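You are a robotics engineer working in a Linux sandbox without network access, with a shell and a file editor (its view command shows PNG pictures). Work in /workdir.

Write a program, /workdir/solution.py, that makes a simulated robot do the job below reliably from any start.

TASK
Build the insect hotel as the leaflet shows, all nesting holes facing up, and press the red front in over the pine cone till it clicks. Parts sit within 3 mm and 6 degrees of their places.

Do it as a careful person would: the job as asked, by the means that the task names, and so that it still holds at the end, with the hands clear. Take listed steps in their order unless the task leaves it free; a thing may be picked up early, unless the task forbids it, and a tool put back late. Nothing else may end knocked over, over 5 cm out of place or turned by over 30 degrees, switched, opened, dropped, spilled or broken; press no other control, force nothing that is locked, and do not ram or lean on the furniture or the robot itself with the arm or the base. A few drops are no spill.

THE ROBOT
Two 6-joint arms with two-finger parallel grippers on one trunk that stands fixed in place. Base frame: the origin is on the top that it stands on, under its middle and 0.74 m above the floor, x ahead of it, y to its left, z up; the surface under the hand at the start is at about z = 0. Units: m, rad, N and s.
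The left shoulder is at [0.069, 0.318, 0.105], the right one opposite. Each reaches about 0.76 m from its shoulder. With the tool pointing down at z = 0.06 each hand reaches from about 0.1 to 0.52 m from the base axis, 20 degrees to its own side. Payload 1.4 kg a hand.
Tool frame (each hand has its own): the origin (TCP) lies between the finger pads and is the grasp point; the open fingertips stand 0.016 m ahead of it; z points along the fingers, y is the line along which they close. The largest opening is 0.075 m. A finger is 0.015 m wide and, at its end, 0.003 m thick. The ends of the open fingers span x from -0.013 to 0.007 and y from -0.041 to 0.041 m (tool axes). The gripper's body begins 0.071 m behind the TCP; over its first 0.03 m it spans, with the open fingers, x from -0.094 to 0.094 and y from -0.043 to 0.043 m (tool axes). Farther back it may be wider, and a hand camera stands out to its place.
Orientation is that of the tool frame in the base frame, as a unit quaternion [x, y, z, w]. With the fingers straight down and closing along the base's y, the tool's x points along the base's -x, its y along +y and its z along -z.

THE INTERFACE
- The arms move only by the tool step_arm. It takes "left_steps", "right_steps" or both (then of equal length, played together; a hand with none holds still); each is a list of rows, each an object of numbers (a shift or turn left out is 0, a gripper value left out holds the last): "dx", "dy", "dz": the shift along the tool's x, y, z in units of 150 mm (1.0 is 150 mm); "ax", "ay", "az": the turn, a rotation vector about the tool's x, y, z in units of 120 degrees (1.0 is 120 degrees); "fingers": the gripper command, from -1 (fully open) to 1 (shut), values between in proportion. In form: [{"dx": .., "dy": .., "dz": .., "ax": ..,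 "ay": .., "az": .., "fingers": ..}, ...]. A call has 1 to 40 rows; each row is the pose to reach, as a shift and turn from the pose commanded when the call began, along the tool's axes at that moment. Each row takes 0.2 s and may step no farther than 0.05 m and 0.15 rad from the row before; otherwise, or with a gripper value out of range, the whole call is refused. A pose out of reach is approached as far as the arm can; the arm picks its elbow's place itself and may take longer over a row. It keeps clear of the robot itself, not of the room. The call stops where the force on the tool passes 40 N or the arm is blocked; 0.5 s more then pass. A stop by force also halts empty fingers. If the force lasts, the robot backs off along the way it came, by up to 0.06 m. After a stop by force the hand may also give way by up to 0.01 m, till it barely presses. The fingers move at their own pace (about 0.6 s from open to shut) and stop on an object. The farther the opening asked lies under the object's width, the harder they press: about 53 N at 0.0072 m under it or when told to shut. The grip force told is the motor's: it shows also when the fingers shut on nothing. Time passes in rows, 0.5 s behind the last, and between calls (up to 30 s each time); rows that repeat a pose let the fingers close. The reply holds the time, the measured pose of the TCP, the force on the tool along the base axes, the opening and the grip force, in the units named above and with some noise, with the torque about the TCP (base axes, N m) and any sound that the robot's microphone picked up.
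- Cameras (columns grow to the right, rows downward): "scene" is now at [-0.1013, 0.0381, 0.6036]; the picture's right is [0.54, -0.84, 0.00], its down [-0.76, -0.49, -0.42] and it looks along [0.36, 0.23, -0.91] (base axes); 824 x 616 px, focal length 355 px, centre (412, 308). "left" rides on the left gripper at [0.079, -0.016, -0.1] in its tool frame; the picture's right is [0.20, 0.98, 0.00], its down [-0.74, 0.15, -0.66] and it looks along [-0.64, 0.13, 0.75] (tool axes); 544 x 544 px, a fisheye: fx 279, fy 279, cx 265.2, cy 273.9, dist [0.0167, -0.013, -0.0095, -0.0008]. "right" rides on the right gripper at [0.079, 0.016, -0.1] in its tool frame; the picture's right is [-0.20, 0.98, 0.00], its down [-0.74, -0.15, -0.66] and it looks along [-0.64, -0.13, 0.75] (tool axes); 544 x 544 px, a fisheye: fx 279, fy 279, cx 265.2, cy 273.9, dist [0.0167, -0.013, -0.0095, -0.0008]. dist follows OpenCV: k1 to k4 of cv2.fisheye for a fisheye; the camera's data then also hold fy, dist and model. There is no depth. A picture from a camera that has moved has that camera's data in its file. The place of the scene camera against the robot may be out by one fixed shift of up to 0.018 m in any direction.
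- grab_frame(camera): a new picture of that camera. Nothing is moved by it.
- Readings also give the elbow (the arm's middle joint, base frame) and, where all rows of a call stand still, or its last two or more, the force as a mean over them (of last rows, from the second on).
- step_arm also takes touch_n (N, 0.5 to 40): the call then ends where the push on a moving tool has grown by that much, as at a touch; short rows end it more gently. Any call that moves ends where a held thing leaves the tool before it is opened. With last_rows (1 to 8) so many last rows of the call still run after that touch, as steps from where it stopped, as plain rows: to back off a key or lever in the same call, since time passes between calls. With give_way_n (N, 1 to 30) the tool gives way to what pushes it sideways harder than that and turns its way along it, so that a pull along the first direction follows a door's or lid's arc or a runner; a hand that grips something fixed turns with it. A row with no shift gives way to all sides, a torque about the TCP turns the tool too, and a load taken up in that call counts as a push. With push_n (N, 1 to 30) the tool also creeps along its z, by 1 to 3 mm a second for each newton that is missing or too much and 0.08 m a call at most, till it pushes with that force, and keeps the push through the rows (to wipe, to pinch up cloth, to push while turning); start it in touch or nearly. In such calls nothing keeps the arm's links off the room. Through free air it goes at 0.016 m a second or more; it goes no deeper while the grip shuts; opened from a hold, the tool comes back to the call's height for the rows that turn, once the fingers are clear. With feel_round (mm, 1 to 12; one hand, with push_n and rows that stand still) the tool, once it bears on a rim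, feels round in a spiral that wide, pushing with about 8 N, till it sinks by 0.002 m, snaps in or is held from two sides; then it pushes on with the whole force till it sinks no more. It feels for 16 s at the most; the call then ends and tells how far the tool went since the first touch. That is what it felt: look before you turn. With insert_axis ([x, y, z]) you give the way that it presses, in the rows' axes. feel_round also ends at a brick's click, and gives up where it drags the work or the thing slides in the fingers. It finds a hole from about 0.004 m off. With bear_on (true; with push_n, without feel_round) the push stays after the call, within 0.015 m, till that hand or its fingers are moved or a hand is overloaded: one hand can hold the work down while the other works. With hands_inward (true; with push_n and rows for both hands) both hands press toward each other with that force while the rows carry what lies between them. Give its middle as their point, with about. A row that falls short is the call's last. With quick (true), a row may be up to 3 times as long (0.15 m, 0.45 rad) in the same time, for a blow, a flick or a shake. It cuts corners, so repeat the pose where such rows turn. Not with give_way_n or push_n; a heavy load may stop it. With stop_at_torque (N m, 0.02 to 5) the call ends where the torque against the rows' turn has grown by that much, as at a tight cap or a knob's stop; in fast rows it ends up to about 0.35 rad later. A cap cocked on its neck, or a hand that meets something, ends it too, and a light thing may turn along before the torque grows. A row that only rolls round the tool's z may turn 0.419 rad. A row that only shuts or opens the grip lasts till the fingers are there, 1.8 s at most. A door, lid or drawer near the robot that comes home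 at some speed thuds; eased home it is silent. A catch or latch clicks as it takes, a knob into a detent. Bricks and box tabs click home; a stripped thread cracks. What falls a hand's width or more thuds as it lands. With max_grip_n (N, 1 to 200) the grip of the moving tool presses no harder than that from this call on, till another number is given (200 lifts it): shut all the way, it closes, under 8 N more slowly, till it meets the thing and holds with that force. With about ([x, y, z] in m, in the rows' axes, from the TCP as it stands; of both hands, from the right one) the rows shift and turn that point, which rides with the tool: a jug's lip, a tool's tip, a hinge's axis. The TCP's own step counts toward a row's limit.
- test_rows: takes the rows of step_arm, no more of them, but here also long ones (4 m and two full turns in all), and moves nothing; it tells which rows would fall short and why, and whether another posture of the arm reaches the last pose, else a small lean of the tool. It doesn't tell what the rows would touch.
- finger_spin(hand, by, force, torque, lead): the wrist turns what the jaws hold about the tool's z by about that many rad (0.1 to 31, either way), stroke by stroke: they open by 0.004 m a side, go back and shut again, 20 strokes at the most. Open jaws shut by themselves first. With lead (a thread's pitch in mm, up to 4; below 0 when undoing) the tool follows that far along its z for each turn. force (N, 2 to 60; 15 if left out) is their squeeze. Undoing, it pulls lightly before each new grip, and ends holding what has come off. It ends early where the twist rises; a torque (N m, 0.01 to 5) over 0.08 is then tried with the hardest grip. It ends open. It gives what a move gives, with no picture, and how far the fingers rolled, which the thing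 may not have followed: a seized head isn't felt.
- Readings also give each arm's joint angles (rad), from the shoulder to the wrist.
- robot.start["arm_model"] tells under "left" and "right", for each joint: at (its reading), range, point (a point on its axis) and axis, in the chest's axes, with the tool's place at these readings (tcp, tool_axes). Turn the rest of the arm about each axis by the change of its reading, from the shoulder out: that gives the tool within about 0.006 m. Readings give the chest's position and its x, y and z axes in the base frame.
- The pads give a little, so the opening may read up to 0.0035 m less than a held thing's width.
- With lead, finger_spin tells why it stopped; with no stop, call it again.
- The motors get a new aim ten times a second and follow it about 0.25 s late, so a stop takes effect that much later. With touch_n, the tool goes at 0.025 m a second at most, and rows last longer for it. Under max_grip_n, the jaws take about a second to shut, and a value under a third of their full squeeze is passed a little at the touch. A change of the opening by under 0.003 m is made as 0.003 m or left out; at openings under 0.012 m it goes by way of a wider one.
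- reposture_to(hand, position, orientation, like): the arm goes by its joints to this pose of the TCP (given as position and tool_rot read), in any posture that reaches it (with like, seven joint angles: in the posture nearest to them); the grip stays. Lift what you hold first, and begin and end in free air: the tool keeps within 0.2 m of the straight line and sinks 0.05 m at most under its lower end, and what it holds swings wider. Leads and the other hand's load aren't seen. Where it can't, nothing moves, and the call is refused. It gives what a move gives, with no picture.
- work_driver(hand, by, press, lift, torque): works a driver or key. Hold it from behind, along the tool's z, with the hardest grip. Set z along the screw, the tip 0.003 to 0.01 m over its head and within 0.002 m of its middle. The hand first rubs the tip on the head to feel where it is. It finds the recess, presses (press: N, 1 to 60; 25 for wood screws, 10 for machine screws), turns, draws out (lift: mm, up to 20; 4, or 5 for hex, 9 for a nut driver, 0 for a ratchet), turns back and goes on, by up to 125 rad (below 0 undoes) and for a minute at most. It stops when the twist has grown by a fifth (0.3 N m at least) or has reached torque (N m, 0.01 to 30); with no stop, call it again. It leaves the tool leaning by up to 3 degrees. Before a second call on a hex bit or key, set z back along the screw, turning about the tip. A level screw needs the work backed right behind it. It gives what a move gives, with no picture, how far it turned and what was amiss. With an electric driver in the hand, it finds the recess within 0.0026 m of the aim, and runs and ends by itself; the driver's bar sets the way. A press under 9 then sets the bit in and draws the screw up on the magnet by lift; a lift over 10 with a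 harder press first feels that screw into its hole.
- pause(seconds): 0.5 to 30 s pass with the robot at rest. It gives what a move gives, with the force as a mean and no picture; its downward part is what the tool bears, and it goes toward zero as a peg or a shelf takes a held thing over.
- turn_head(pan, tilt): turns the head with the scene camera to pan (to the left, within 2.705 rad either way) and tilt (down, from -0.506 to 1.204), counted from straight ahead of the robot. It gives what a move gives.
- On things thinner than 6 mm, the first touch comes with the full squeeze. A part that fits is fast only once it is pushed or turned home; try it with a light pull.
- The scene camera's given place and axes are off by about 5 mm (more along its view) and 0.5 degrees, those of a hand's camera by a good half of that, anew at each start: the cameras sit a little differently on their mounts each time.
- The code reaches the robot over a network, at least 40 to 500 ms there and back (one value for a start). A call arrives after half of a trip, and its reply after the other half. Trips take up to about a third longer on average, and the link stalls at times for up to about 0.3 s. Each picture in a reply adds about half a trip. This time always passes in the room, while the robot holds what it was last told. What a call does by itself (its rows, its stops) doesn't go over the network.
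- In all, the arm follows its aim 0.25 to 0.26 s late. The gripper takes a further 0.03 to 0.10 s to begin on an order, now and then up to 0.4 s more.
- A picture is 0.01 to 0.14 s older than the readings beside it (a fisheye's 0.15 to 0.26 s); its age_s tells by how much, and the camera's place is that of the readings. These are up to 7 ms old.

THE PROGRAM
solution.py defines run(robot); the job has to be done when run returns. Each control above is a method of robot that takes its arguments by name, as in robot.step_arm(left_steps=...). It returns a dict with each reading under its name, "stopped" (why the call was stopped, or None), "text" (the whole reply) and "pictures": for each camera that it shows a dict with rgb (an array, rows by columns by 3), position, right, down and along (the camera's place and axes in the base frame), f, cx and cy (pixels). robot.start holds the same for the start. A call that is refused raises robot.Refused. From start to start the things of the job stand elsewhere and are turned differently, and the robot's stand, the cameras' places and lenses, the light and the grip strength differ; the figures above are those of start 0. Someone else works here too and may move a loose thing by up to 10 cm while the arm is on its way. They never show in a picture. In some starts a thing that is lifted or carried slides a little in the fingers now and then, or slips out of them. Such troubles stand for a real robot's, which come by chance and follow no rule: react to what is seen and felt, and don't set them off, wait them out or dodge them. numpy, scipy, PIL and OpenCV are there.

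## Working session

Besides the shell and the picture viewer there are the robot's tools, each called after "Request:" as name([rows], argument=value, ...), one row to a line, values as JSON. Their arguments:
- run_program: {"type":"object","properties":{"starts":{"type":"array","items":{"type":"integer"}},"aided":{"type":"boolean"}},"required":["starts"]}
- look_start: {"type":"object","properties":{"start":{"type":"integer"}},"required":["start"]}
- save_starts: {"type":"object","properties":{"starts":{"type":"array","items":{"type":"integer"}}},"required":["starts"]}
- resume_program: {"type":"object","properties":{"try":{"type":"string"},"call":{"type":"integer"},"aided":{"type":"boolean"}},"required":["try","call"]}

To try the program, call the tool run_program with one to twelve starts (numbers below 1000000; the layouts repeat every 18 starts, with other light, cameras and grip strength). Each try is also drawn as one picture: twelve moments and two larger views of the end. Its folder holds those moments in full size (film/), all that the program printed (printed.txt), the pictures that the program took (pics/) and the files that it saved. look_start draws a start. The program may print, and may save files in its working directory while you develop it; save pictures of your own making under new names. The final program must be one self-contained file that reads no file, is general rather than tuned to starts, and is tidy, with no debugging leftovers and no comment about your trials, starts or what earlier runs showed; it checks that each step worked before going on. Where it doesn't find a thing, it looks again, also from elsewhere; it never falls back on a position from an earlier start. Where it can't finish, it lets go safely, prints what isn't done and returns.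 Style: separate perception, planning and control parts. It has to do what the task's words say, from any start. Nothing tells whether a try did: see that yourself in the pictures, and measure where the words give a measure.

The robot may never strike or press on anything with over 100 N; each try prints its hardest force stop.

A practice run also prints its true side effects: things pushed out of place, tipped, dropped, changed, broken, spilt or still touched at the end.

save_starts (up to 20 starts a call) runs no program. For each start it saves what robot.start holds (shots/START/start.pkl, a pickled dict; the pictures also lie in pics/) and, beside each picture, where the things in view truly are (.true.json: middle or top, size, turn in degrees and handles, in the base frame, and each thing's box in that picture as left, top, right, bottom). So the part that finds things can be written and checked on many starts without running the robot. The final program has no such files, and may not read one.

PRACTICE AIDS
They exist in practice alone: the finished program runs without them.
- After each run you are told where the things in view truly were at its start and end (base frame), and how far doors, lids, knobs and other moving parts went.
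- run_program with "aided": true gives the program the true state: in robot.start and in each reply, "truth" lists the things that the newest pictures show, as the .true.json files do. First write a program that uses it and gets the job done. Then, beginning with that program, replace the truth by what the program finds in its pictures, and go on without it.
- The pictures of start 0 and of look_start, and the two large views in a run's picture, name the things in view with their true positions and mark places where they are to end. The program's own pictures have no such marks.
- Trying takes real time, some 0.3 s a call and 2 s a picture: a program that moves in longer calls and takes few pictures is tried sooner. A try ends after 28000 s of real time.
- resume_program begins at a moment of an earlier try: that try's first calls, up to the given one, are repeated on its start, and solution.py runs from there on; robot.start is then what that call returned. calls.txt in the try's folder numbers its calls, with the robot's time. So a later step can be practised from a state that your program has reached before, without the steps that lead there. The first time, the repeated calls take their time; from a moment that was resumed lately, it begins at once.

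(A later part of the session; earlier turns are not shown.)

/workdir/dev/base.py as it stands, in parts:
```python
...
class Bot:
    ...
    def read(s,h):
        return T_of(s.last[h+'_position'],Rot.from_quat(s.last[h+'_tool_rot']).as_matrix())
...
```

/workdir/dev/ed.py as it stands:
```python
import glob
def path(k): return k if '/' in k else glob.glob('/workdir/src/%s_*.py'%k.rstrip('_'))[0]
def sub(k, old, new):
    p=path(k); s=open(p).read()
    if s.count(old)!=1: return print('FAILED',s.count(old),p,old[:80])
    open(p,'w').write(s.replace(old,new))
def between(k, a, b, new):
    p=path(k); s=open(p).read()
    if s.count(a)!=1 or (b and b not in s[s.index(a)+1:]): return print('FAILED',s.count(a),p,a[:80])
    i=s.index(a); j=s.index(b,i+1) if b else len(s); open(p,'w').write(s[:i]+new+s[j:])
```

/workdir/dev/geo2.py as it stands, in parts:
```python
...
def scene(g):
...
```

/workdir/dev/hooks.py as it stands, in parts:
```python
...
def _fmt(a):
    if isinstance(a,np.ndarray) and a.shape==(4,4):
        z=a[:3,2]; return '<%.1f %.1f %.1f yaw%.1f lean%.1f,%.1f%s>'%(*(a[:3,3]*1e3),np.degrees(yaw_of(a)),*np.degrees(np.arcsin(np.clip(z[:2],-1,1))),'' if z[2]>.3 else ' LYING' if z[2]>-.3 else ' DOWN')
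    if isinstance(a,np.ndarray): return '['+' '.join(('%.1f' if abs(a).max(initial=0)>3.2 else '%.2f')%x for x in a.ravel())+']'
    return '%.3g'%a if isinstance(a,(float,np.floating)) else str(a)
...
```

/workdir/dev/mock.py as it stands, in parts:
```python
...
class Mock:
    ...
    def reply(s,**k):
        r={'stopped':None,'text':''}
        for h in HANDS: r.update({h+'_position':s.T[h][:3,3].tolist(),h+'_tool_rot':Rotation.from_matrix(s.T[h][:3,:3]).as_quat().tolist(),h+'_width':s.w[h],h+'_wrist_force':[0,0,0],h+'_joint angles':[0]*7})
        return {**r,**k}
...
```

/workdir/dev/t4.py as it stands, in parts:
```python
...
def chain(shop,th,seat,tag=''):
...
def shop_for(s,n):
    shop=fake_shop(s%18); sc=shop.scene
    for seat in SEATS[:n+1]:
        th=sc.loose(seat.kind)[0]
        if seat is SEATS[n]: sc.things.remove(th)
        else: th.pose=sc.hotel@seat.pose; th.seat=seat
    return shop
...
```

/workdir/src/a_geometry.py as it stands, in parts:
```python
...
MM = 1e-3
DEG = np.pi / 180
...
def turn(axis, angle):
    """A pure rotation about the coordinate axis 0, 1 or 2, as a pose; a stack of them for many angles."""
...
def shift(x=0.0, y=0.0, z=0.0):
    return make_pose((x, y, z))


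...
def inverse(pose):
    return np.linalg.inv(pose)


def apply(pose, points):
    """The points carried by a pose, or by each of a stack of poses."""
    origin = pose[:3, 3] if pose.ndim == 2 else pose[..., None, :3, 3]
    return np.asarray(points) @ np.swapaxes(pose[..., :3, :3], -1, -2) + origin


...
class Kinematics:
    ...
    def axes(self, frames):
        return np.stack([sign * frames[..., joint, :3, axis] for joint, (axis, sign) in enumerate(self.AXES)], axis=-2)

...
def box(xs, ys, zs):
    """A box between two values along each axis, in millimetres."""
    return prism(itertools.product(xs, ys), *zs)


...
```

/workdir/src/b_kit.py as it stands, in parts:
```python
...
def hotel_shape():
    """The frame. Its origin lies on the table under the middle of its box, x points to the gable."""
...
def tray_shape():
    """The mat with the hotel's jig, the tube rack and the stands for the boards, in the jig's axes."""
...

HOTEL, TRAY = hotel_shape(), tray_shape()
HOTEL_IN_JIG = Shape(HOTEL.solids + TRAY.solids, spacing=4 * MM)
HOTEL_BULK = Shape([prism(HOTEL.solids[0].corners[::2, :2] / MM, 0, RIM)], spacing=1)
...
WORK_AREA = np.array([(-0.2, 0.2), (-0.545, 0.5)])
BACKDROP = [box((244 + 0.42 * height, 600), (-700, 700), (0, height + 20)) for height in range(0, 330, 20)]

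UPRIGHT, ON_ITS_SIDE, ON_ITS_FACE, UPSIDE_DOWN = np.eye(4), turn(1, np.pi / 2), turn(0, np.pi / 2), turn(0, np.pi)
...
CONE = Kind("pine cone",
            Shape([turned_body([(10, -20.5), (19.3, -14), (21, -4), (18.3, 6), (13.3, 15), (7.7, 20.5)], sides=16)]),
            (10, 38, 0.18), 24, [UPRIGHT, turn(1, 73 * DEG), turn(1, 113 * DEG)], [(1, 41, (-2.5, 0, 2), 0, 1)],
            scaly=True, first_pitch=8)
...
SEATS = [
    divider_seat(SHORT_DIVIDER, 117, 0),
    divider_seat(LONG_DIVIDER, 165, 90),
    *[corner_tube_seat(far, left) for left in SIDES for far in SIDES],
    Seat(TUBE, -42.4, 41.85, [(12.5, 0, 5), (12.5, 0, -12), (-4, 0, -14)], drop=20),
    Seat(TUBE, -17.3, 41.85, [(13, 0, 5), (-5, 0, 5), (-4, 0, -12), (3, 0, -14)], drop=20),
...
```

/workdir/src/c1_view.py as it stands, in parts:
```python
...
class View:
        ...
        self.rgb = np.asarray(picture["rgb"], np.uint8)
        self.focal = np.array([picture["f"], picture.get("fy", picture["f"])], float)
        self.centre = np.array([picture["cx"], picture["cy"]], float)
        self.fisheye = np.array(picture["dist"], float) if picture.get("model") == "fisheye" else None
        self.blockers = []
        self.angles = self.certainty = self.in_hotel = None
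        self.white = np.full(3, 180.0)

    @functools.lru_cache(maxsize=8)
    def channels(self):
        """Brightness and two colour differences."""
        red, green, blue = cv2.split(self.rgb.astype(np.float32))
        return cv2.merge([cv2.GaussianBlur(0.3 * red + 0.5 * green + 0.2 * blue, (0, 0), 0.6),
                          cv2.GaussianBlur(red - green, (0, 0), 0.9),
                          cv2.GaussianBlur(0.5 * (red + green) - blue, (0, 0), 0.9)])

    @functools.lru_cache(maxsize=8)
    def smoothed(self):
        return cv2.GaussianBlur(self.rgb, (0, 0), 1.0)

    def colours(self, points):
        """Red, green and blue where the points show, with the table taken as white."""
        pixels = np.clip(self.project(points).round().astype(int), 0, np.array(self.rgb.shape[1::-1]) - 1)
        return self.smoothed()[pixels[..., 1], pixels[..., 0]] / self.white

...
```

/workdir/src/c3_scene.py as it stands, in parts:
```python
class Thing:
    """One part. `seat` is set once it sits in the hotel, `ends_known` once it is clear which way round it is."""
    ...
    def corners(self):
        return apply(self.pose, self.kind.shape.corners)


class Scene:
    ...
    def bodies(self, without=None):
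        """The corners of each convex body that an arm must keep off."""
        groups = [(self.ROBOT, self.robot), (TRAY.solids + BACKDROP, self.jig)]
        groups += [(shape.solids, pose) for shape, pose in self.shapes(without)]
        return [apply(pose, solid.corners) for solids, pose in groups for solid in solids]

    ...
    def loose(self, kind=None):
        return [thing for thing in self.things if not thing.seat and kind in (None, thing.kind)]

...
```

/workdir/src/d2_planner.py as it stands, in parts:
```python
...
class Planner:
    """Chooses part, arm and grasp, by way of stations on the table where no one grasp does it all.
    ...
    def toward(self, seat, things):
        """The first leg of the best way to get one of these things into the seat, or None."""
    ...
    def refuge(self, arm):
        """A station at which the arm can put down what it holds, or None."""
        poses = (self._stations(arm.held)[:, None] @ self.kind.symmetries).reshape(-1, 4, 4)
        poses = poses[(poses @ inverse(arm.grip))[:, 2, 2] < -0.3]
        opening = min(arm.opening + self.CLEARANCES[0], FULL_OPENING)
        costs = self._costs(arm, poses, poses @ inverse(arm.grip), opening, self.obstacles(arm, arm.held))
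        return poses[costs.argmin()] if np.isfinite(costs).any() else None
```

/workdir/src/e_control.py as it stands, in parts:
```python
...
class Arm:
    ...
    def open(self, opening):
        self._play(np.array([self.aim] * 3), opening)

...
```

```bash
cd /workdir; grep -n "BACKDROP" src/*.py dev/*.py; python - <<'E'
exec(open('/workdir/dev/ed.py').read())
sub('b_','''BACKDROP = [box((244 + 0.42 * height, 600), (-700, 700), (0, height + 20)) for height in range(0, 330, 20)]
''','')
sub('b_','''HOTEL, TRAY = hotel_shape(), tray_shape()
''','''@functools.lru_cache(maxsize=8)
def backdrop(x, y):
    """The space behind the mat, where leaflet and boxes stand, in the jig's axes. It has a bay that reaches to (x, y)."""
    strips = [(244, (-800, y - 80)), (max(x, 244), (y - 80, y + 80)), (244, (y + 80, 800))] if x > 244 else [(244, (-800, 800))]
    return [box((front + 0.42 * height, 600), ys, (0, height + 20)) for front, ys in strips for height in range(0, 330, 20)]


HOTEL, TRAY = hotel_shape(), tray_shape()
''')
sub('c3','''        groups = [(self.ROBOT, self.robot), (TRAY.solids + BACKDROP, self.jig)]
''','''        corners = apply(inverse(self.jig), np.vstack([self.jig[None, :3, 3], *(thing.corners for thing in self.loose())]))
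        farthest = (corners[corners[:, 0].argmax(), :2] / MM).round()
        groups = [(self.ROBOT, self.robot), (TRAY.solids + backdrop(*farthest), self.jig)]
''')
sub('d2','''        """A station at which the arm can put down what it holds, or None."""
''','''        """A station at which the arm can put down what it holds, if possible in the middle of the table, or None."""
''')
sub('d2','''        return poses[costs.argmin()] if np.isfinite(costs).any() else None''',
'''        costs += np.linalg.norm(poses[:, :3, 3] - apply(self.scene.jig, [-0.05, 0, 0]), axis=1) / 0.2
        return poses[costs.argmin()] if np.isfinite(costs).any() else None''')
E
cat > dev/t15.py <<'E'
import sys; sys.argv=['x','z']
exec(open('/workdir/dev/t4.py').read())
for s,x,y,z,tilt,yaw in [(2,250,574,20.5,0,0),(2,250,200,20.5,0,0),(2,262,-200,20.5,0,0),(2,250,30,20.5,0,0),(0,250,200,20.5,0,0),(1,255,250,20.5,0,0),(6,250,200,20.5,0,0),(4,275,220,20.5,0,0)]:
    shop=shop_for(s,15); sc=shop.scene
    chain(shop,Thing(CONE,sc.jig@shift(x*MM,y*MM,z*MM)@turn(2,yaw*DEG)@turn(1,tilt*DEG)),SEATS[15],'%d (%d %d) t%d y%d'%(s,x,y,tilt,yaw))
for s in (0,1,2,4,6,10,16):
    shop=shop_for(s,15); sc=shop.scene; th=Thing(CONE,sc.jig@shift(.16,.18,.0325)); th.ends_known=True; sc.things.append(th)
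    PL=Planner(sc,shop.arms,shop.obstacles,CONE); leg=PL.toward(SEATS[15],[th])
    while leg.station is not None:
        th.pose=leg.station@leg.symmetry; leg=PL.toward(SEATS[15],[th])
    a=leg.arm; a.held=th; a.grip=inverse(leg.grasp); a.reply=dict(a.reply); a.reply[a.hand+'_width']=.041
    st=PL.refuge(a); print(s,a.hand,'refuge',_fmt(inverse(sc.jig)@st),_fmt(st@leg.grasp))
E
python dev/t15.py
```

```text
src/b_kit.py:86:BACKDROP = [box((244 + 0.42 * height, 600), (-700, 700), (0, height + 20)) for height in range(0, 330, 20)]
src/c3_scene.py:58:        groups = [(self.ROBOT, self.robot), (TRAY.solids + BACKDROP, self.jig)]
2 (250 574) t0 y0 <545.0 594.0 20.5 yaw0.0 lean0.0,0.0> l[-2 -1  2] p38>[0 0 1] l[-2 -1  2] p27 SEAT 3s
2 (250 200) t0 y0 <545.0 220.0 20.5 yaw0.0 lean0.0,0.0> l[-2  0  2] p27 SEAT 0s
2 (262 -200) t0 y0 <557.0 -180.0 20.5 yaw0.0 lean0.0,0.0> r[-2  0  2] p27 SEAT 0s
2 (250 30) t0 y0 <545.0 50.0 20.5 yaw0.0 lean0.0,0.0> l[-2  1  2] p38>[0 0 1] l[-2  1  2] p27 SEAT 3s
0 (250 200) t0 y0 <495.0 470.0 20.5 yaw0.0 lean0.0,0.0> l[-2  0  2] p27 SEAT 0s
1 (255 250) t0 y0 <550.0 470.0 20.5 yaw0.0 lean0.0,0.0> l[-2  0  2] p27 SEAT 0s
6 (250 200) t0 y0 <545.0 20.0 20.5 yaw0.0 lean0.0,0.0> l[-2  1  2] p38>[0 0 1] r[2 0 2] p27 SEAT 3s
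4 (275 220) t0 y0 <570.0 340.0 20.5 yaw0.0 lean0.0,0.0> l[-2  0  2] p27 SEAT 0s
0 left refuge <-5.0 -140.0 32.5 yaw45.0 lean0.0,0.0> <235.0 125.0 41.1 yaw-135.0 lean19.4,19.4 DOWN>
1 left refuge <-125.0 -50.0 20.5 yaw0.0 lean0.0,0.0> <162.9 170.0 29.1 yaw180.0 lean28.0,0.0 DOWN>
2 left refuge <-125.0 -20.0 20.5 yaw-45.0 lean0.0,0.0> <165.0 5.0 29.1 yaw135.0 lean19.4,-19.4 DOWN>
4 left refuge <-125.0 -50.0 20.5 yaw-45.0 lean0.0,0.0> <165.0 75.0 29.1 yaw135.0 lean19.4,-19.4 DOWN>
6 right refuge <-125.0 10.0 20.5 yaw0.0 lean0.0,0.0> <162.9 -170.0 29.1 yaw180.0 lean28.0,0.0 DOWN>
10 left refuge <-125.0 -5.0 20.5 yaw15.0 lean0.0,0.0> <163.1 -86.8 29.1 yaw-165.0 lean27.0,7.0 DOWN>
16 left refuge <-125.0 25.0 20.5 yaw-45.0 lean0.0,0.0> <165.0 0.0 29.1 yaw135.0 lean19.4,-19.4 DOWN>
```

```bash
cd /workdir; python - <<'E'
exec(open('/workdir/dev/ed.py').read())
sub('d2','apply(self.scene.jig, [-0.05, 0, 0]), axis=1) / 0.2','apply(self.scene.jig, [0.04, 0, 0]), axis=1) / 0.2')
E
python dev/t15.py | tail -7; cat src/a_geometry.py src/c1_view.py
```

```text
0 left refuge <-5.0 -140.0 32.5 yaw45.0 lean0.0,0.0> <235.0 125.0 41.1 yaw-135.0 lean19.4,19.4 DOWN>
1 left refuge <70.0 130.0 32.5 yaw-75.0 lean0.0,0.0> <363.2 356.9 41.1 yaw105.0 lean7.0,-27.0 DOWN>
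2 left refuge <70.0 130.0 32.5 yaw-105.0 lean0.0,0.0> <366.8 156.9 41.1 yaw75.0 lean-7.0,-27.0 DOWN>
4 left refuge <100.0 115.0 32.5 yaw-105.0 lean0.0,0.0> <396.8 241.9 41.1 yaw75.0 lean-7.0,-27.0 DOWN>
6 right refuge <-5.0 -140.0 32.5 yaw45.0 lean0.0,0.0> <285.0 -325.0 41.1 yaw-135.0 lean19.4,19.4 DOWN>
10 left refuge <70.0 130.0 32.5 yaw-120.0 lean0.0,0.0> <368.6 56.2 41.1 yaw60.0 lean-13.6,-24.0 DOWN>
16 left refuge <70.0 130.0 32.5 yaw-120.0 lean0.0,0.0> <368.6 106.2 41.1 yaw60.0 lean-13.6,-24.0 DOWN>
"""Builds the insect hotel of the leaflet with two arms.

The parts of this file: geometry and kinematics, the kit's shapes, perception,
planning, control and the job itself. Poses are 4 x 4 matrices in the base
frame, lengths are metres unless a comment says millimetres.
"""
import collections
import contextlib
import copy
import functools
import itertools

import cv2
import numpy as np
from scipy import ndimage
from scipy.spatial import ConvexHull
from scipy.spatial.transform import Rotation

# =============================================================================
# Geometry and kinematics
# =============================================================================

MM = 1e-3
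DEG = np.pi / 180
HANDS = ("left", "right")
OTHER = {"left": "right", "right": "left"}


def make_pose(position=(0, 0, 0), rotation=None):
    pose = np.eye(4)
    pose[:3, 3] = position
    if rotation is not None:
        pose[:3, :3] = rotation
    return pose


def turn(axis, angle):
    """A pure rotation about the coordinate axis 0, 1 or 2, as a pose; a stack of them for many angles."""
    pose = np.tile(np.eye(4), (*np.shape(angle), 1, 1))
    i, j = (axis + 1) % 3, (axis + 2) % 3
    pose[..., i, i] = pose[..., j, j] = np.cos(angle)
    pose[..., j, i] = np.sin(angle)
    pose[..., i, j] = -pose[..., j, i]
    return pose


def shift(x=0.0, y=0.0, z=0.0):
    return make_pose((x, y, z))


def level_pose(x, y, z, yaw):
    return shift(x, y, z) @ turn(2, yaw)


def yaw_of(pose):
    return np.arctan2(pose[1, 0], pose[0, 0])


def inverse(pose):
    return np.linalg.inv(pose)


def apply(pose, points):
    """The points carried by a pose, or by each of a stack of poses."""
    origin = pose[:3, 3] if pose.ndim == 2 else pose[..., None, :3, 3]
    return np.asarray(points) @ np.swapaxes(pose[..., :3, :3], -1, -2) + origin


def unit(vectors):
    return vectors / np.maximum(np.linalg.norm(vectors, axis=-1, keepdims=True), 1e-12)


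def nudged(pose, change):
    """The pose shifted by change[:3] and turned about its own origin by change[3:], in base axes."""
    change = np.asarray(change, float)
    result = pose + np.zeros((*change.shape[:-1], 4, 4))
    result[..., :3, :3] = Rotation.from_rotvec(change[..., 3:]).as_matrix() @ pose[..., :3, :3]
    result[..., :3, 3] += change[..., :3]
    return result


def difference(pose, reference):
    """The change that `nudged` needs to take the reference to the pose."""
    rotation = Rotation.from_matrix(pose[..., :3, :3] @ np.swapaxes(reference[..., :3, :3], -1, -2))
    return np.concatenate([pose[..., :3, 3] - reference[..., :3, 3], rotation.as_rotvec()], axis=-1)


def gap(pose, reference):
    """The distance and the angle between two poses."""
    change = difference(pose, reference)
    return np.linalg.norm(change[..., :3], axis=-1), np.linalg.norm(change[..., 3:], axis=-1)


def spread(position, angle, axes=None):
    """The information matrix of a pose known to these standard deviations along the given axes."""
    sigma = np.concatenate([np.broadcast_to(position, 3), np.broadcast_to(angle, 3)])
    basis = np.eye(6) if axes is None else np.kron(np.eye(2), axes[:3, :3])
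    return basis @ np.diag(sigma ** -2.0) @ basis.T


def carried(information, source, target):
    """What is known about the source pose, as information about a target pose that is rigid with it."""
    lever = np.eye(6)
    lever[:3, 3:] = np.cross(np.eye(3), source[:3, 3] - target[:3, 3]).T
    return lever.T @ information @ lever


def spread_out(points, first, count):
    """The indices of so many points that lie far from each other, beginning with the given one."""
    chosen = [first]
    while len(chosen) < min(count, len(points)):
        chosen.append(np.linalg.norm(points[:, None] - points[chosen], axis=2).min(axis=1).argmax())
    return chosen


class Kinematics:
    """One arm. Its six angles are zero with the upper arm upright, the forearm level and the tool down."""

    SHOULDER, UPPER_ARM, FOREARM, WRIST = 0.02, 0.264, (0.245, 0.06), 0.074
    TOOL = np.array([0.044, 0.0, 0.1663])
    AXES = [(2, 1), (1, 1), (1, 1), (1, 1), (0, -1), (2, -1)]
    JOINTS = [0, 1, 3, 4, 5, 6]

    def __init__(self, hand, start):
        model = start["arm_model"][hand]
        self.base = np.add(start["chest position"], [*model["point"][0][:2], model["point"][1][2]])
        mirror = np.sign(model["axis"][0][2])
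        signs = np.array([mirror, 1, 1, 1, mirror, mirror])
        zero = np.array([0, 0, 1, 1, 1, 0]) * np.pi / 2
        self.limits = np.sort((np.array(model["range"])[self.JOINTS].T - zero) * signs, axis=0)
        self.links = np.array([make_pose(self.base), shift(self.SHOULDER), shift(z=self.UPPER_ARM),
                               shift(self.FOREARM[0], 0, self.FOREARM[1]), shift(z=-self.WRIST), shift(),
                               turn(1, np.pi) @ make_pose(self.TOOL)])

    def frames(self, angles, links=None):
        """The frames in which the six joints turn, then the tool's, for one posture or a stack of them."""
        links = self.links if links is None else links
        frames = [links[0] + np.zeros((*angles.shape[:-1], 4, 4))]
        for joint, (axis, sign) in enumerate(self.AXES):
            frames.append(frames[-1] @ turn(axis, sign * angles[..., joint]) @ links[joint + 1])
        return np.stack(frames, axis=-3)

    def tool(self, angles):
        return self.frames(angles)[..., -1, :, :]

    def axes(self, frames):
        return np.stack([sign * frames[..., joint, :3, axis] for joint, (axis, sign) in enumerate(self.AXES)], axis=-2)

    def torques(self, angles, point, force):
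        """The joint torques with which the arm exerts this force at this point."""
        frames = self.frames(angles)
        return np.sum(np.cross(point - frames[:6, :3, 3], force) * self.axes(frames), axis=-1)

    def angles(self, tool):
        """The angles for a tool pose or a stack of them; NaN beyond the arm's length."""
        rotation = tool[..., :3, :3]
        wrist = tool[..., :3, 3] - rotation @ self.TOOL - self.base
        swing = np.arctan2(wrist[..., 1], wrist[..., 0])
        cos, sin = np.cos(swing)[..., None], np.sin(swing)[..., None]
        rotation = rotation * [-1, 1, -1]
        outward = cos * rotation[..., 0, :] + sin * rotation[..., 1, :]
        across = cos * rotation[..., 1, :] - sin * rotation[..., 0, :]
        pitch = np.arctan2(outward[..., 2], rotation[..., 2, 2])
        lean = np.arcsin(np.clip(across[..., 2], -1, 1))
        roll = -np.arctan2(across[..., 0], across[..., 1])
        x = np.hypot(wrist[..., 0], wrist[..., 1]) - self.SHOULDER + self.WRIST * np.sin(pitch)
        z = wrist[..., 2] + self.WRIST * np.cos(pitch)
        upper, fore = self.UPPER_ARM, np.hypot(*self.FOREARM)
        with np.errstate(invalid="ignore"):
            bend = np.arccos((x * x + z * z - upper ** 2 - fore ** 2) / (2 * upper * fore))
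        shoulder = np.arctan2(x, z) - np.arctan2(fore * np.sin(bend), upper + fore * np.cos(bend))
        elbow = bend - np.arctan2(*self.FOREARM)
        return np.stack([swing, shoulder, elbow, pitch - shoulder - elbow, lean, roll], axis=-1)

    def margin(self, angles):
        """How far the joints stay from their ends and the elbow from stretching (rad); negative when beyond."""
        room = np.minimum(angles - self.limits[0], self.limits[1] - angles).min(axis=-1)
        bend = angles[..., 2] + np.arctan2(*self.FOREARM)
        return np.nan_to_num(np.minimum(room, 0.5 * (bend - 0.25)), nan=-1.0)


class Solid:
    """A convex body, given by its corners."""

    def __init__(self, corners):
        self.corners = np.asarray(corners, float)
        self.hull = ConvexHull(self.corners)
        first = np.unique(self.hull.equations.round(6) + 0.0, axis=0, return_index=True)[1]
        self.planes = self.hull.equations[first]

    def distance(self, points):
        """A lower bound of the distance to the body; negative inside."""
        return (points @ self.planes[:, :3].T + self.planes[:, 3]).max(axis=-1)

    def hides(self, points, eye, grown):
        """Which lines of sight from the points to the eye pass through the body, grown by so much."""
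        start = points @ self.planes[:, :3].T + self.planes[:, 3] - grown
        slope = self.planes[:, :3] @ eye + self.planes[:, 3] - grown - start
        crossing = -start / np.where(np.abs(slope) < 1e-12, 1e-12, slope)
        enters = np.where(slope <= -1e-12, crossing, 0.0).max(axis=1)
        leaves = np.where(slope > -1e-12, crossing, 1.0).min(axis=1)
        return np.maximum(enters, 0.0) < np.minimum(leaves, 1.0)

    def edges(self):
        """Each edge's two ends and the normals of its two faces."""
        normals = self.hull.equations[:, :3]
        for face, neighbours in enumerate(self.hull.neighbors):
            for corner, other in enumerate(neighbours):
                if other > face and normals[face] @ normals[other] < 0.99999:
                    start, end = self.corners[np.delete(self.hull.simplices[face], corner)]
                    yield start, end, normals[face], normals[other]


def prism(outline, bottom, top):
    """An upright prism over a convex outline, all in millimetres."""
    return Solid([(x * MM, y * MM, z * MM) for x, y in outline for z in (bottom, top)])


def box(xs, ys, zs):
    """A box between two values along each axis, in millimetres."""
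    return prism(itertools.product(xs, ys), *zs)


def turned_body(profile, centre=(0, 0), sides=28):
    """A body of revolution about an upright axis from (radius, height) pairs, in millimetres."""
    angles = np.arange(sides) * 2 * np.pi / sides
    return Solid([((centre[0] + r * np.cos(a)) * MM, (centre[1] + r * np.sin(a)) * MM, z * MM)
                  for r, z in profile for a in angles])


class Shape:
    """A union of convex solids, with sample points along all edges that a camera can see on it.

    `holes` are (x, y, z, radius) in millimetres: round openings in a face that looks up.
    """

    def __init__(self, solids, holes=(), spacing=3 * MM):
        self.solids = solids
        self.holes = np.reshape(holes, (-1, 4)) * MM
        self.corners = np.vstack([solid.corners for solid in solids])
        self.radius = np.linalg.norm(self.corners, axis=1).max()
        rows = []
        for solid in solids:
            for start, end, first, second in solid.edges():
                count = max(1, round(np.linalg.norm(end - start) / spacing))
                for share in (np.arange(count) + 0.5) / count:
                    rows.append([start + share * (end - start), unit(end - start), first, second])
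        rows = list(np.array(rows)[self._stands_out(np.array(rows))])
        for x, y, z, radius in self.holes:
            for angle in np.linspace(0, 2 * np.pi, max(4, round(2 * np.pi * radius / spacing)), endpoint=False):
                cos, sin = np.cos(angle), np.sin(angle)
                rows.append([(x + radius * cos, y + radius * sin, z), (-sin, cos, 0), (0, 0, 1), (0, 0, 1)])
        self.points, self.tangents, self.first, self.second = np.array(rows, float).transpose(1, 0, 2)
        bend = np.sum(self.first * self.second, axis=1)
        self.on_hole = bend > 0.999999
        self.smooth = (bend > 0.85) & ~self.on_hole

    def _stands_out(self, rows):
        """Which edge samples are not mere seams between two solids."""
        points, first, second = rows[:, 0], rows[:, 2], rows[:, 3]
        bend = np.sum(first * second, axis=1, keepdims=True)
        beside = [points + 0.2 * MM * unit(a - bend * b) - 0.02 * MM * b for a, b in ((first, second), (second, first))]
        return (self.distance(beside[0]) > 0) & (self.distance(beside[1]) > 0)

    def distance(self, points):
        return np.min([solid.distance(points) for solid in self.solids], axis=0)

    def hides(self, points, eye, grown=0.0):
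        return np.any([solid.hides(points, eye, grown) for solid in self.solids], axis=0)

    def visible(self, eye):
        """The indices of the edge samples that show as edges from this point."""
        sight = unit(eye - self.points)
        first, second = np.sum(sight * self.first, axis=1), np.sum(sight * self.second, axis=1)
        outline = first * second < 0
        crease = ~self.smooth & (np.minimum(first, second) > np.where(self.on_hole, 0.25, 0.05))
        chosen = np.flatnonzero(outline | crease)
        return chosen[~self.hides(self.points[chosen], eye, -0.15 * MM)]


# =============================================================================
# Perception
# =============================================================================

class View:
    """A picture with its lens, the camera's pose and the things known to stand in its way.

    A hand's view also keeps the arm's `angles`, the `certainty` of its pose and, once measured, its pose `in_hotel`.
    """

    def __init__(self, picture):
        axes = np.array([picture["right"], picture["down"], picture["along"]], float).T
        self.pose = make_pose(picture["position"], Rotation.from_matrix(axes).as_matrix())
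        self.rgb = np.asarray(picture["rgb"], np.uint8)
        self.focal = np.array([picture["f"], picture.get("fy", picture["f"])], float)
        self.centre = np.array([picture["cx"], picture["cy"]], float)
        self.fisheye = np.array(picture["dist"], float) if picture.get("model") == "fisheye" else None
        self.blockers = []
        self.angles = self.certainty = self.in_hotel = None
        self.white = np.full(3, 180.0)

    @functools.lru_cache(maxsize=8)
    def channels(self):
        """Brightness and two colour differences."""
        red, green, blue = cv2.split(self.rgb.astype(np.float32))
        return cv2.merge([cv2.GaussianBlur(0.3 * red + 0.5 * green + 0.2 * blue, (0, 0), 0.6),
                          cv2.GaussianBlur(red - green, (0, 0), 0.9),
                          cv2.GaussianBlur(0.5 * (red + green) - blue, (0, 0), 0.9)])

    @functools.lru_cache(maxsize=8)
    def smoothed(self):
        return cv2.GaussianBlur(self.rgb, (0, 0), 1.0)

    def colours(self, points):
        """Red, green and blue where the points show, with the table taken as white."""
        pixels = np.clip(self.project(points).round().astype(int), 0, np.array(self.rgb.shape[1::-1]) - 1)
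        return self.smoothed()[pixels[..., 1], pixels[..., 0]] / self.white

    def tints(self, points):
        return tints_of(self.colours(points))

    def for_edges_of(self, kind):
        """The view in which to fit such a part: for a scaly one, one that shows its silhouette only."""
        if not kind.scaly:
            return self
        view = copy.copy(self)
        tints = tints_of(cv2.GaussianBlur(self.rgb / self.white, (0, 0), 1.5))
        mask = cv2.GaussianBlur(120.0 * has_colour(tints, kind.colour) + 120.0 * looks_scaly(tints), (0, 0), 2)
        view.rgb = np.dstack([mask.astype(np.uint8)] * 3)
        return view

    @property
    def eye(self):
        return self.pose[:3, 3]

    def project(self, points):
        local = (points - self.eye) @ self.pose[:3, :3]
        if self.fisheye is None:
            return self.centre + self.focal * local[..., :2] / np.maximum(local[..., 2:], 1e-3)
        radius = np.maximum(np.hypot(local[..., 0], local[..., 1]), 1e-9)
        angle = np.minimum(np.arctan2(radius, local[..., 2]), 1.4)
        bent = angle * np.polyval([*self.fisheye[::-1], 1.0], angle ** 2)
        return self.centre + self.focal * local[..., :2] * (bent / radius)[..., None]

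    def contains(self, pixels, border=4):
        size = np.array(self.rgb.shape[1::-1])
        inside = np.all((pixels >= border) & (pixels < size - 1 - border), axis=-1)
        if self.fisheye is not None:
            inside &= np.linalg.norm(pixels - self.centre, axis=-1) < 1.07 * self.focal[0] - border
        return inside

    def shows(self, points, others=()):
        """Which points lie in the picture and not behind a blocker or another (shape, pose)."""
        shown = self.contains(self.project(points))
        for shape, pose, grown in [*self.blockers, *((shape, pose, 0.7 * MM) for shape, pose in others)]:
            back = inverse(pose)
            eye = apply(back, self.eye)
            local = apply(back, points)
            near = shown & (np.linalg.norm(np.cross(eye, unit(local - eye)), axis=1) < shape.radius + grown)
            if near.any():
                shown[near] = ~shape.hides(local[near], eye, grown)
        return shown

    def in_line_with(self, points, clouds):
        """Which of these points in the picture show within the outline of one of the clouds of points."""
        covered = np.zeros(self.rgb.shape[:2], np.uint8)
        for pixels in map(self.project, clouds):
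            if self.contains(pixels).any():
                cv2.fillConvexPoly(covered, cv2.convexHull(pixels[self.contains(pixels)].astype(np.int32)), 1)
        columns, rows = self.project(points).astype(int).T
        return covered[rows, columns] > 0

    def outline(self, shape, pose, others=()):
        """The shape's visible edge samples: indices, points, pixels and normals in the picture."""
        chosen = shape.visible(apply(inverse(pose), self.eye))
        chosen = chosen[self.shows(apply(pose, shape.points[chosen]), others)]
        points = apply(pose, shape.points[chosen])
        pixels = self.project(points)
        along = self.project(points + 0.1 * MM * shape.tangents[chosen] @ pose[:3, :3].T) - pixels
        return chosen, points, pixels, unit(along)[:, ::-1] * [1, -1]

    def edge_strength(self, pixels, normals, reach):
        """The contrast across each edge sample at whole pixel steps from -reach to reach."""
        steps = np.arange(-reach - 0.5, reach + 1)[None, :, None]
        line = pixels[:, None] + steps * normals[:, None]
        along = (normals[:, ::-1] * [1, -1])[:, None]
        profile = sum(sample(self.channels(), line + side * along) for side in (-1.5, 0, 1.5)) / 3
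        return np.linalg.norm(np.diff(profile, axis=1), axis=2)

    @functools.lru_cache(maxsize=6)
    def edge_map(self, blur):
        """Where there are edges and how they run: their normals at the doubled angle, blurred."""
        dy, dx = np.gradient(self.channels(), axis=(0, 1))
        xx, yy, xy = (dx * dx).sum(axis=2), (dy * dy).sum(axis=2), (dx * dy).sum(axis=2)
        return cv2.GaussianBlur(np.dstack([xx - yy, 2 * xy]) / (xx + yy + 100.0)[..., None], (0, 0), blur)


def tints_of(colours):
    """Hue, saturation and value."""
    if not colours.size:
        return colours
    return cv2.cvtColor(colours.astype(np.float32).reshape(1, -1, 3), cv2.COLOR_RGB2HSV).reshape(colours.shape)


def has_colour(tints, colour):
    lowest, highest, palest = colour
    return ((tints[..., 0] - lowest) % 360 <= highest - lowest) & (tints[..., 1] >= palest) & (tints[..., 2] > 0.05)


def looks_scaly(tints):
    """Tells the cone from the wood around it."""
    return has_colour(tints, SCALES_COLOUR) & (tints[..., 2] < 0.6)


def likeness(tints, kind):
    """One for the colour of such a part, zero for the grey of table and mat, and a share for what may be any part."""
    return np.where(looks_scaly(tints) if kind.scaly else has_colour(tints, kind.colour), 1.0, 0.4 * has_colour(tints, ANY_PART))


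def sample(image, pixels):
    """The image's values at a two-dimensional array of pixels."""
    return cv2.remap(image, pixels.astype(np.float32), None, cv2.INTER_LINEAR, borderMode=cv2.BORDER_REPLICATE)


class EdgeMatches:
    """The edges that a picture shows near the outline of a shape."""

    FAINTEST = 2.0

    def __init__(self, view, shape, pose, reach, others=()):
        self.view = view
        self.chosen, points, self.pixels, self.normals = view.outline(shape, pose, others)
        self.local = shape.points[self.chosen]
        sight = apply(inverse(pose), view.eye) - self.local
        crease = np.sum(sight * shape.first[self.chosen], axis=1) * np.sum(sight * shape.second[self.chosen], axis=1) > 0
        self.worth = np.where(shape.on_hole[self.chosen], 0.05, np.where(crease, 0.35, 1.0))
        if not len(points):
            return
        strength = view.edge_strength(self.pixels, self.normals, reach + 1)
        before, here, after = strength[:, :-2], strength[:, 1:-1], strength[:, 2:]
        peak = (here >= before) & (here > after) & (here > self.FAINTEST)
        fraction = 0.5 * (after - before) / np.maximum(2 * here - before - after, 1e-6)
        self.offsets = np.arange(-reach, reach + 1) + np.where(peak, fraction, 0.0)
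        self.salience = peak * here ** 2 / (here ** 2 + 25.0) * np.sqrt(here / strength.max(axis=1, keepdims=True).clip(1e-6))
        moved = view.project(points[:, None] + 0.1 * MM * np.eye(3)) - self.pixels[:, None]
        self.pull = np.sum(moved * self.normals[:, None], axis=2) / (0.1 * MM)

    def residuals(self, pose, tolerance):
        """For each sample the way to its likeliest edge (pixels), that edge's weight, and the Jacobian."""
        points = apply(pose, self.local)
        moved = np.sum((self.view.project(points) - self.pixels) * self.normals, axis=1)
        gaps = self.offsets - moved[:, None]
        weights = self.salience / (1 + (gaps / tolerance) ** 2) ** 2
        best = np.arange(len(gaps)), weights.argmax(axis=1)
        return gaps[best], weights[best], np.hstack([self.pull, np.cross(points - pose[:3, 3], self.pull)])


class Fit:
    """A shape's pose, fitted to the edges in some views.

    `prior` is the information that ties it to `expected`. `support` is the share of the outline
    that the pictures confirm, `count` the number of samples in view, `information` what they tell.
    """

    NOISE = 0.8

    def __init__(self, shape, pose, views, prior, reach=6, others=(), expected=None):
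        expected = pose if expected is None else expected
        self.pose, self.support, self.count, self.information = pose, 0.0, 0, np.zeros((6, 6))
        for reach in [step for step in (24, 12, 6, 3) if step <= reach] + [2]:
            matches = [EdgeMatches(view, shape, self.pose, reach, others) for view in views]
            matches = [match for match in matches if len(match.chosen)]
            if not matches:
                self.support, self.count = 0.0, 0
                return
            for tolerance in reach * np.array([0.8, 0.6, 0.45, 0.45]):
                gaps, weights, jacobian = self._stack(matches, tolerance)
                weighted = jacobian.T * weights / (self.NOISE * max(1.0, reach / 3)) ** 2
                self.information = weighted @ jacobian
                pull = weighted @ gaps - prior @ difference(self.pose, expected)
                self.pose = nudged(self.pose, np.linalg.solve(self.information + prior, pull))
        weights = self._stack(matches, 1.8)[1]
        self.support, self.count = np.average(weights, weights=np.concatenate([m.worth for m in matches])), len(weights)

    def _stack(self, matches, tolerance):
        return [np.concatenate(column) for column in zip(*(m.residuals(self.pose, tolerance) for m in matches))]


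def edge_score(view, shape, poses, blur, others=()):
    """How well the picture's edges run along the shape's outline, for a stack of similar poses."""
    chosen, _, _, normals = view.outline(shape, poses[0], others)
    stride = 1 + len(chosen) // 150
    chosen, normals = chosen[::stride], normals[::stride]
    if len(chosen) < 8:
        return np.zeros(len(poses))
    points = shape.points[chosen] @ poses[:, :3, :3].transpose(0, 2, 1) + poses[:, None, :3, 3]
    doubled = np.stack([normals[:, 0] ** 2 - normals[:, 1] ** 2, 2 * normals[:, 0] * normals[:, 1]], axis=1)
    return np.sum(sample(view.edge_map(blur), view.project(points)) * doubled, axis=2).mean(axis=1)


def search(shape, pose, views, prior, others=(), tries=6, samples=4000):
    """The best fit among all poses that the prior allows."""
    changes = np.random.default_rng(0).multivariate_normal(np.zeros(6), np.linalg.inv(prior), samples)
    changes[0] = 0
    poses = nudged(pose, changes)
    scores = sum(edge_score(view, shape, poses, 4.0, others) for view in views)
    fits = [Fit(shape, start, views, prior, 12, others, pose) for start in poses[np.argsort(-scores)[:tries]]]
    return max(fits, key=lambda fit: fit.support)
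```

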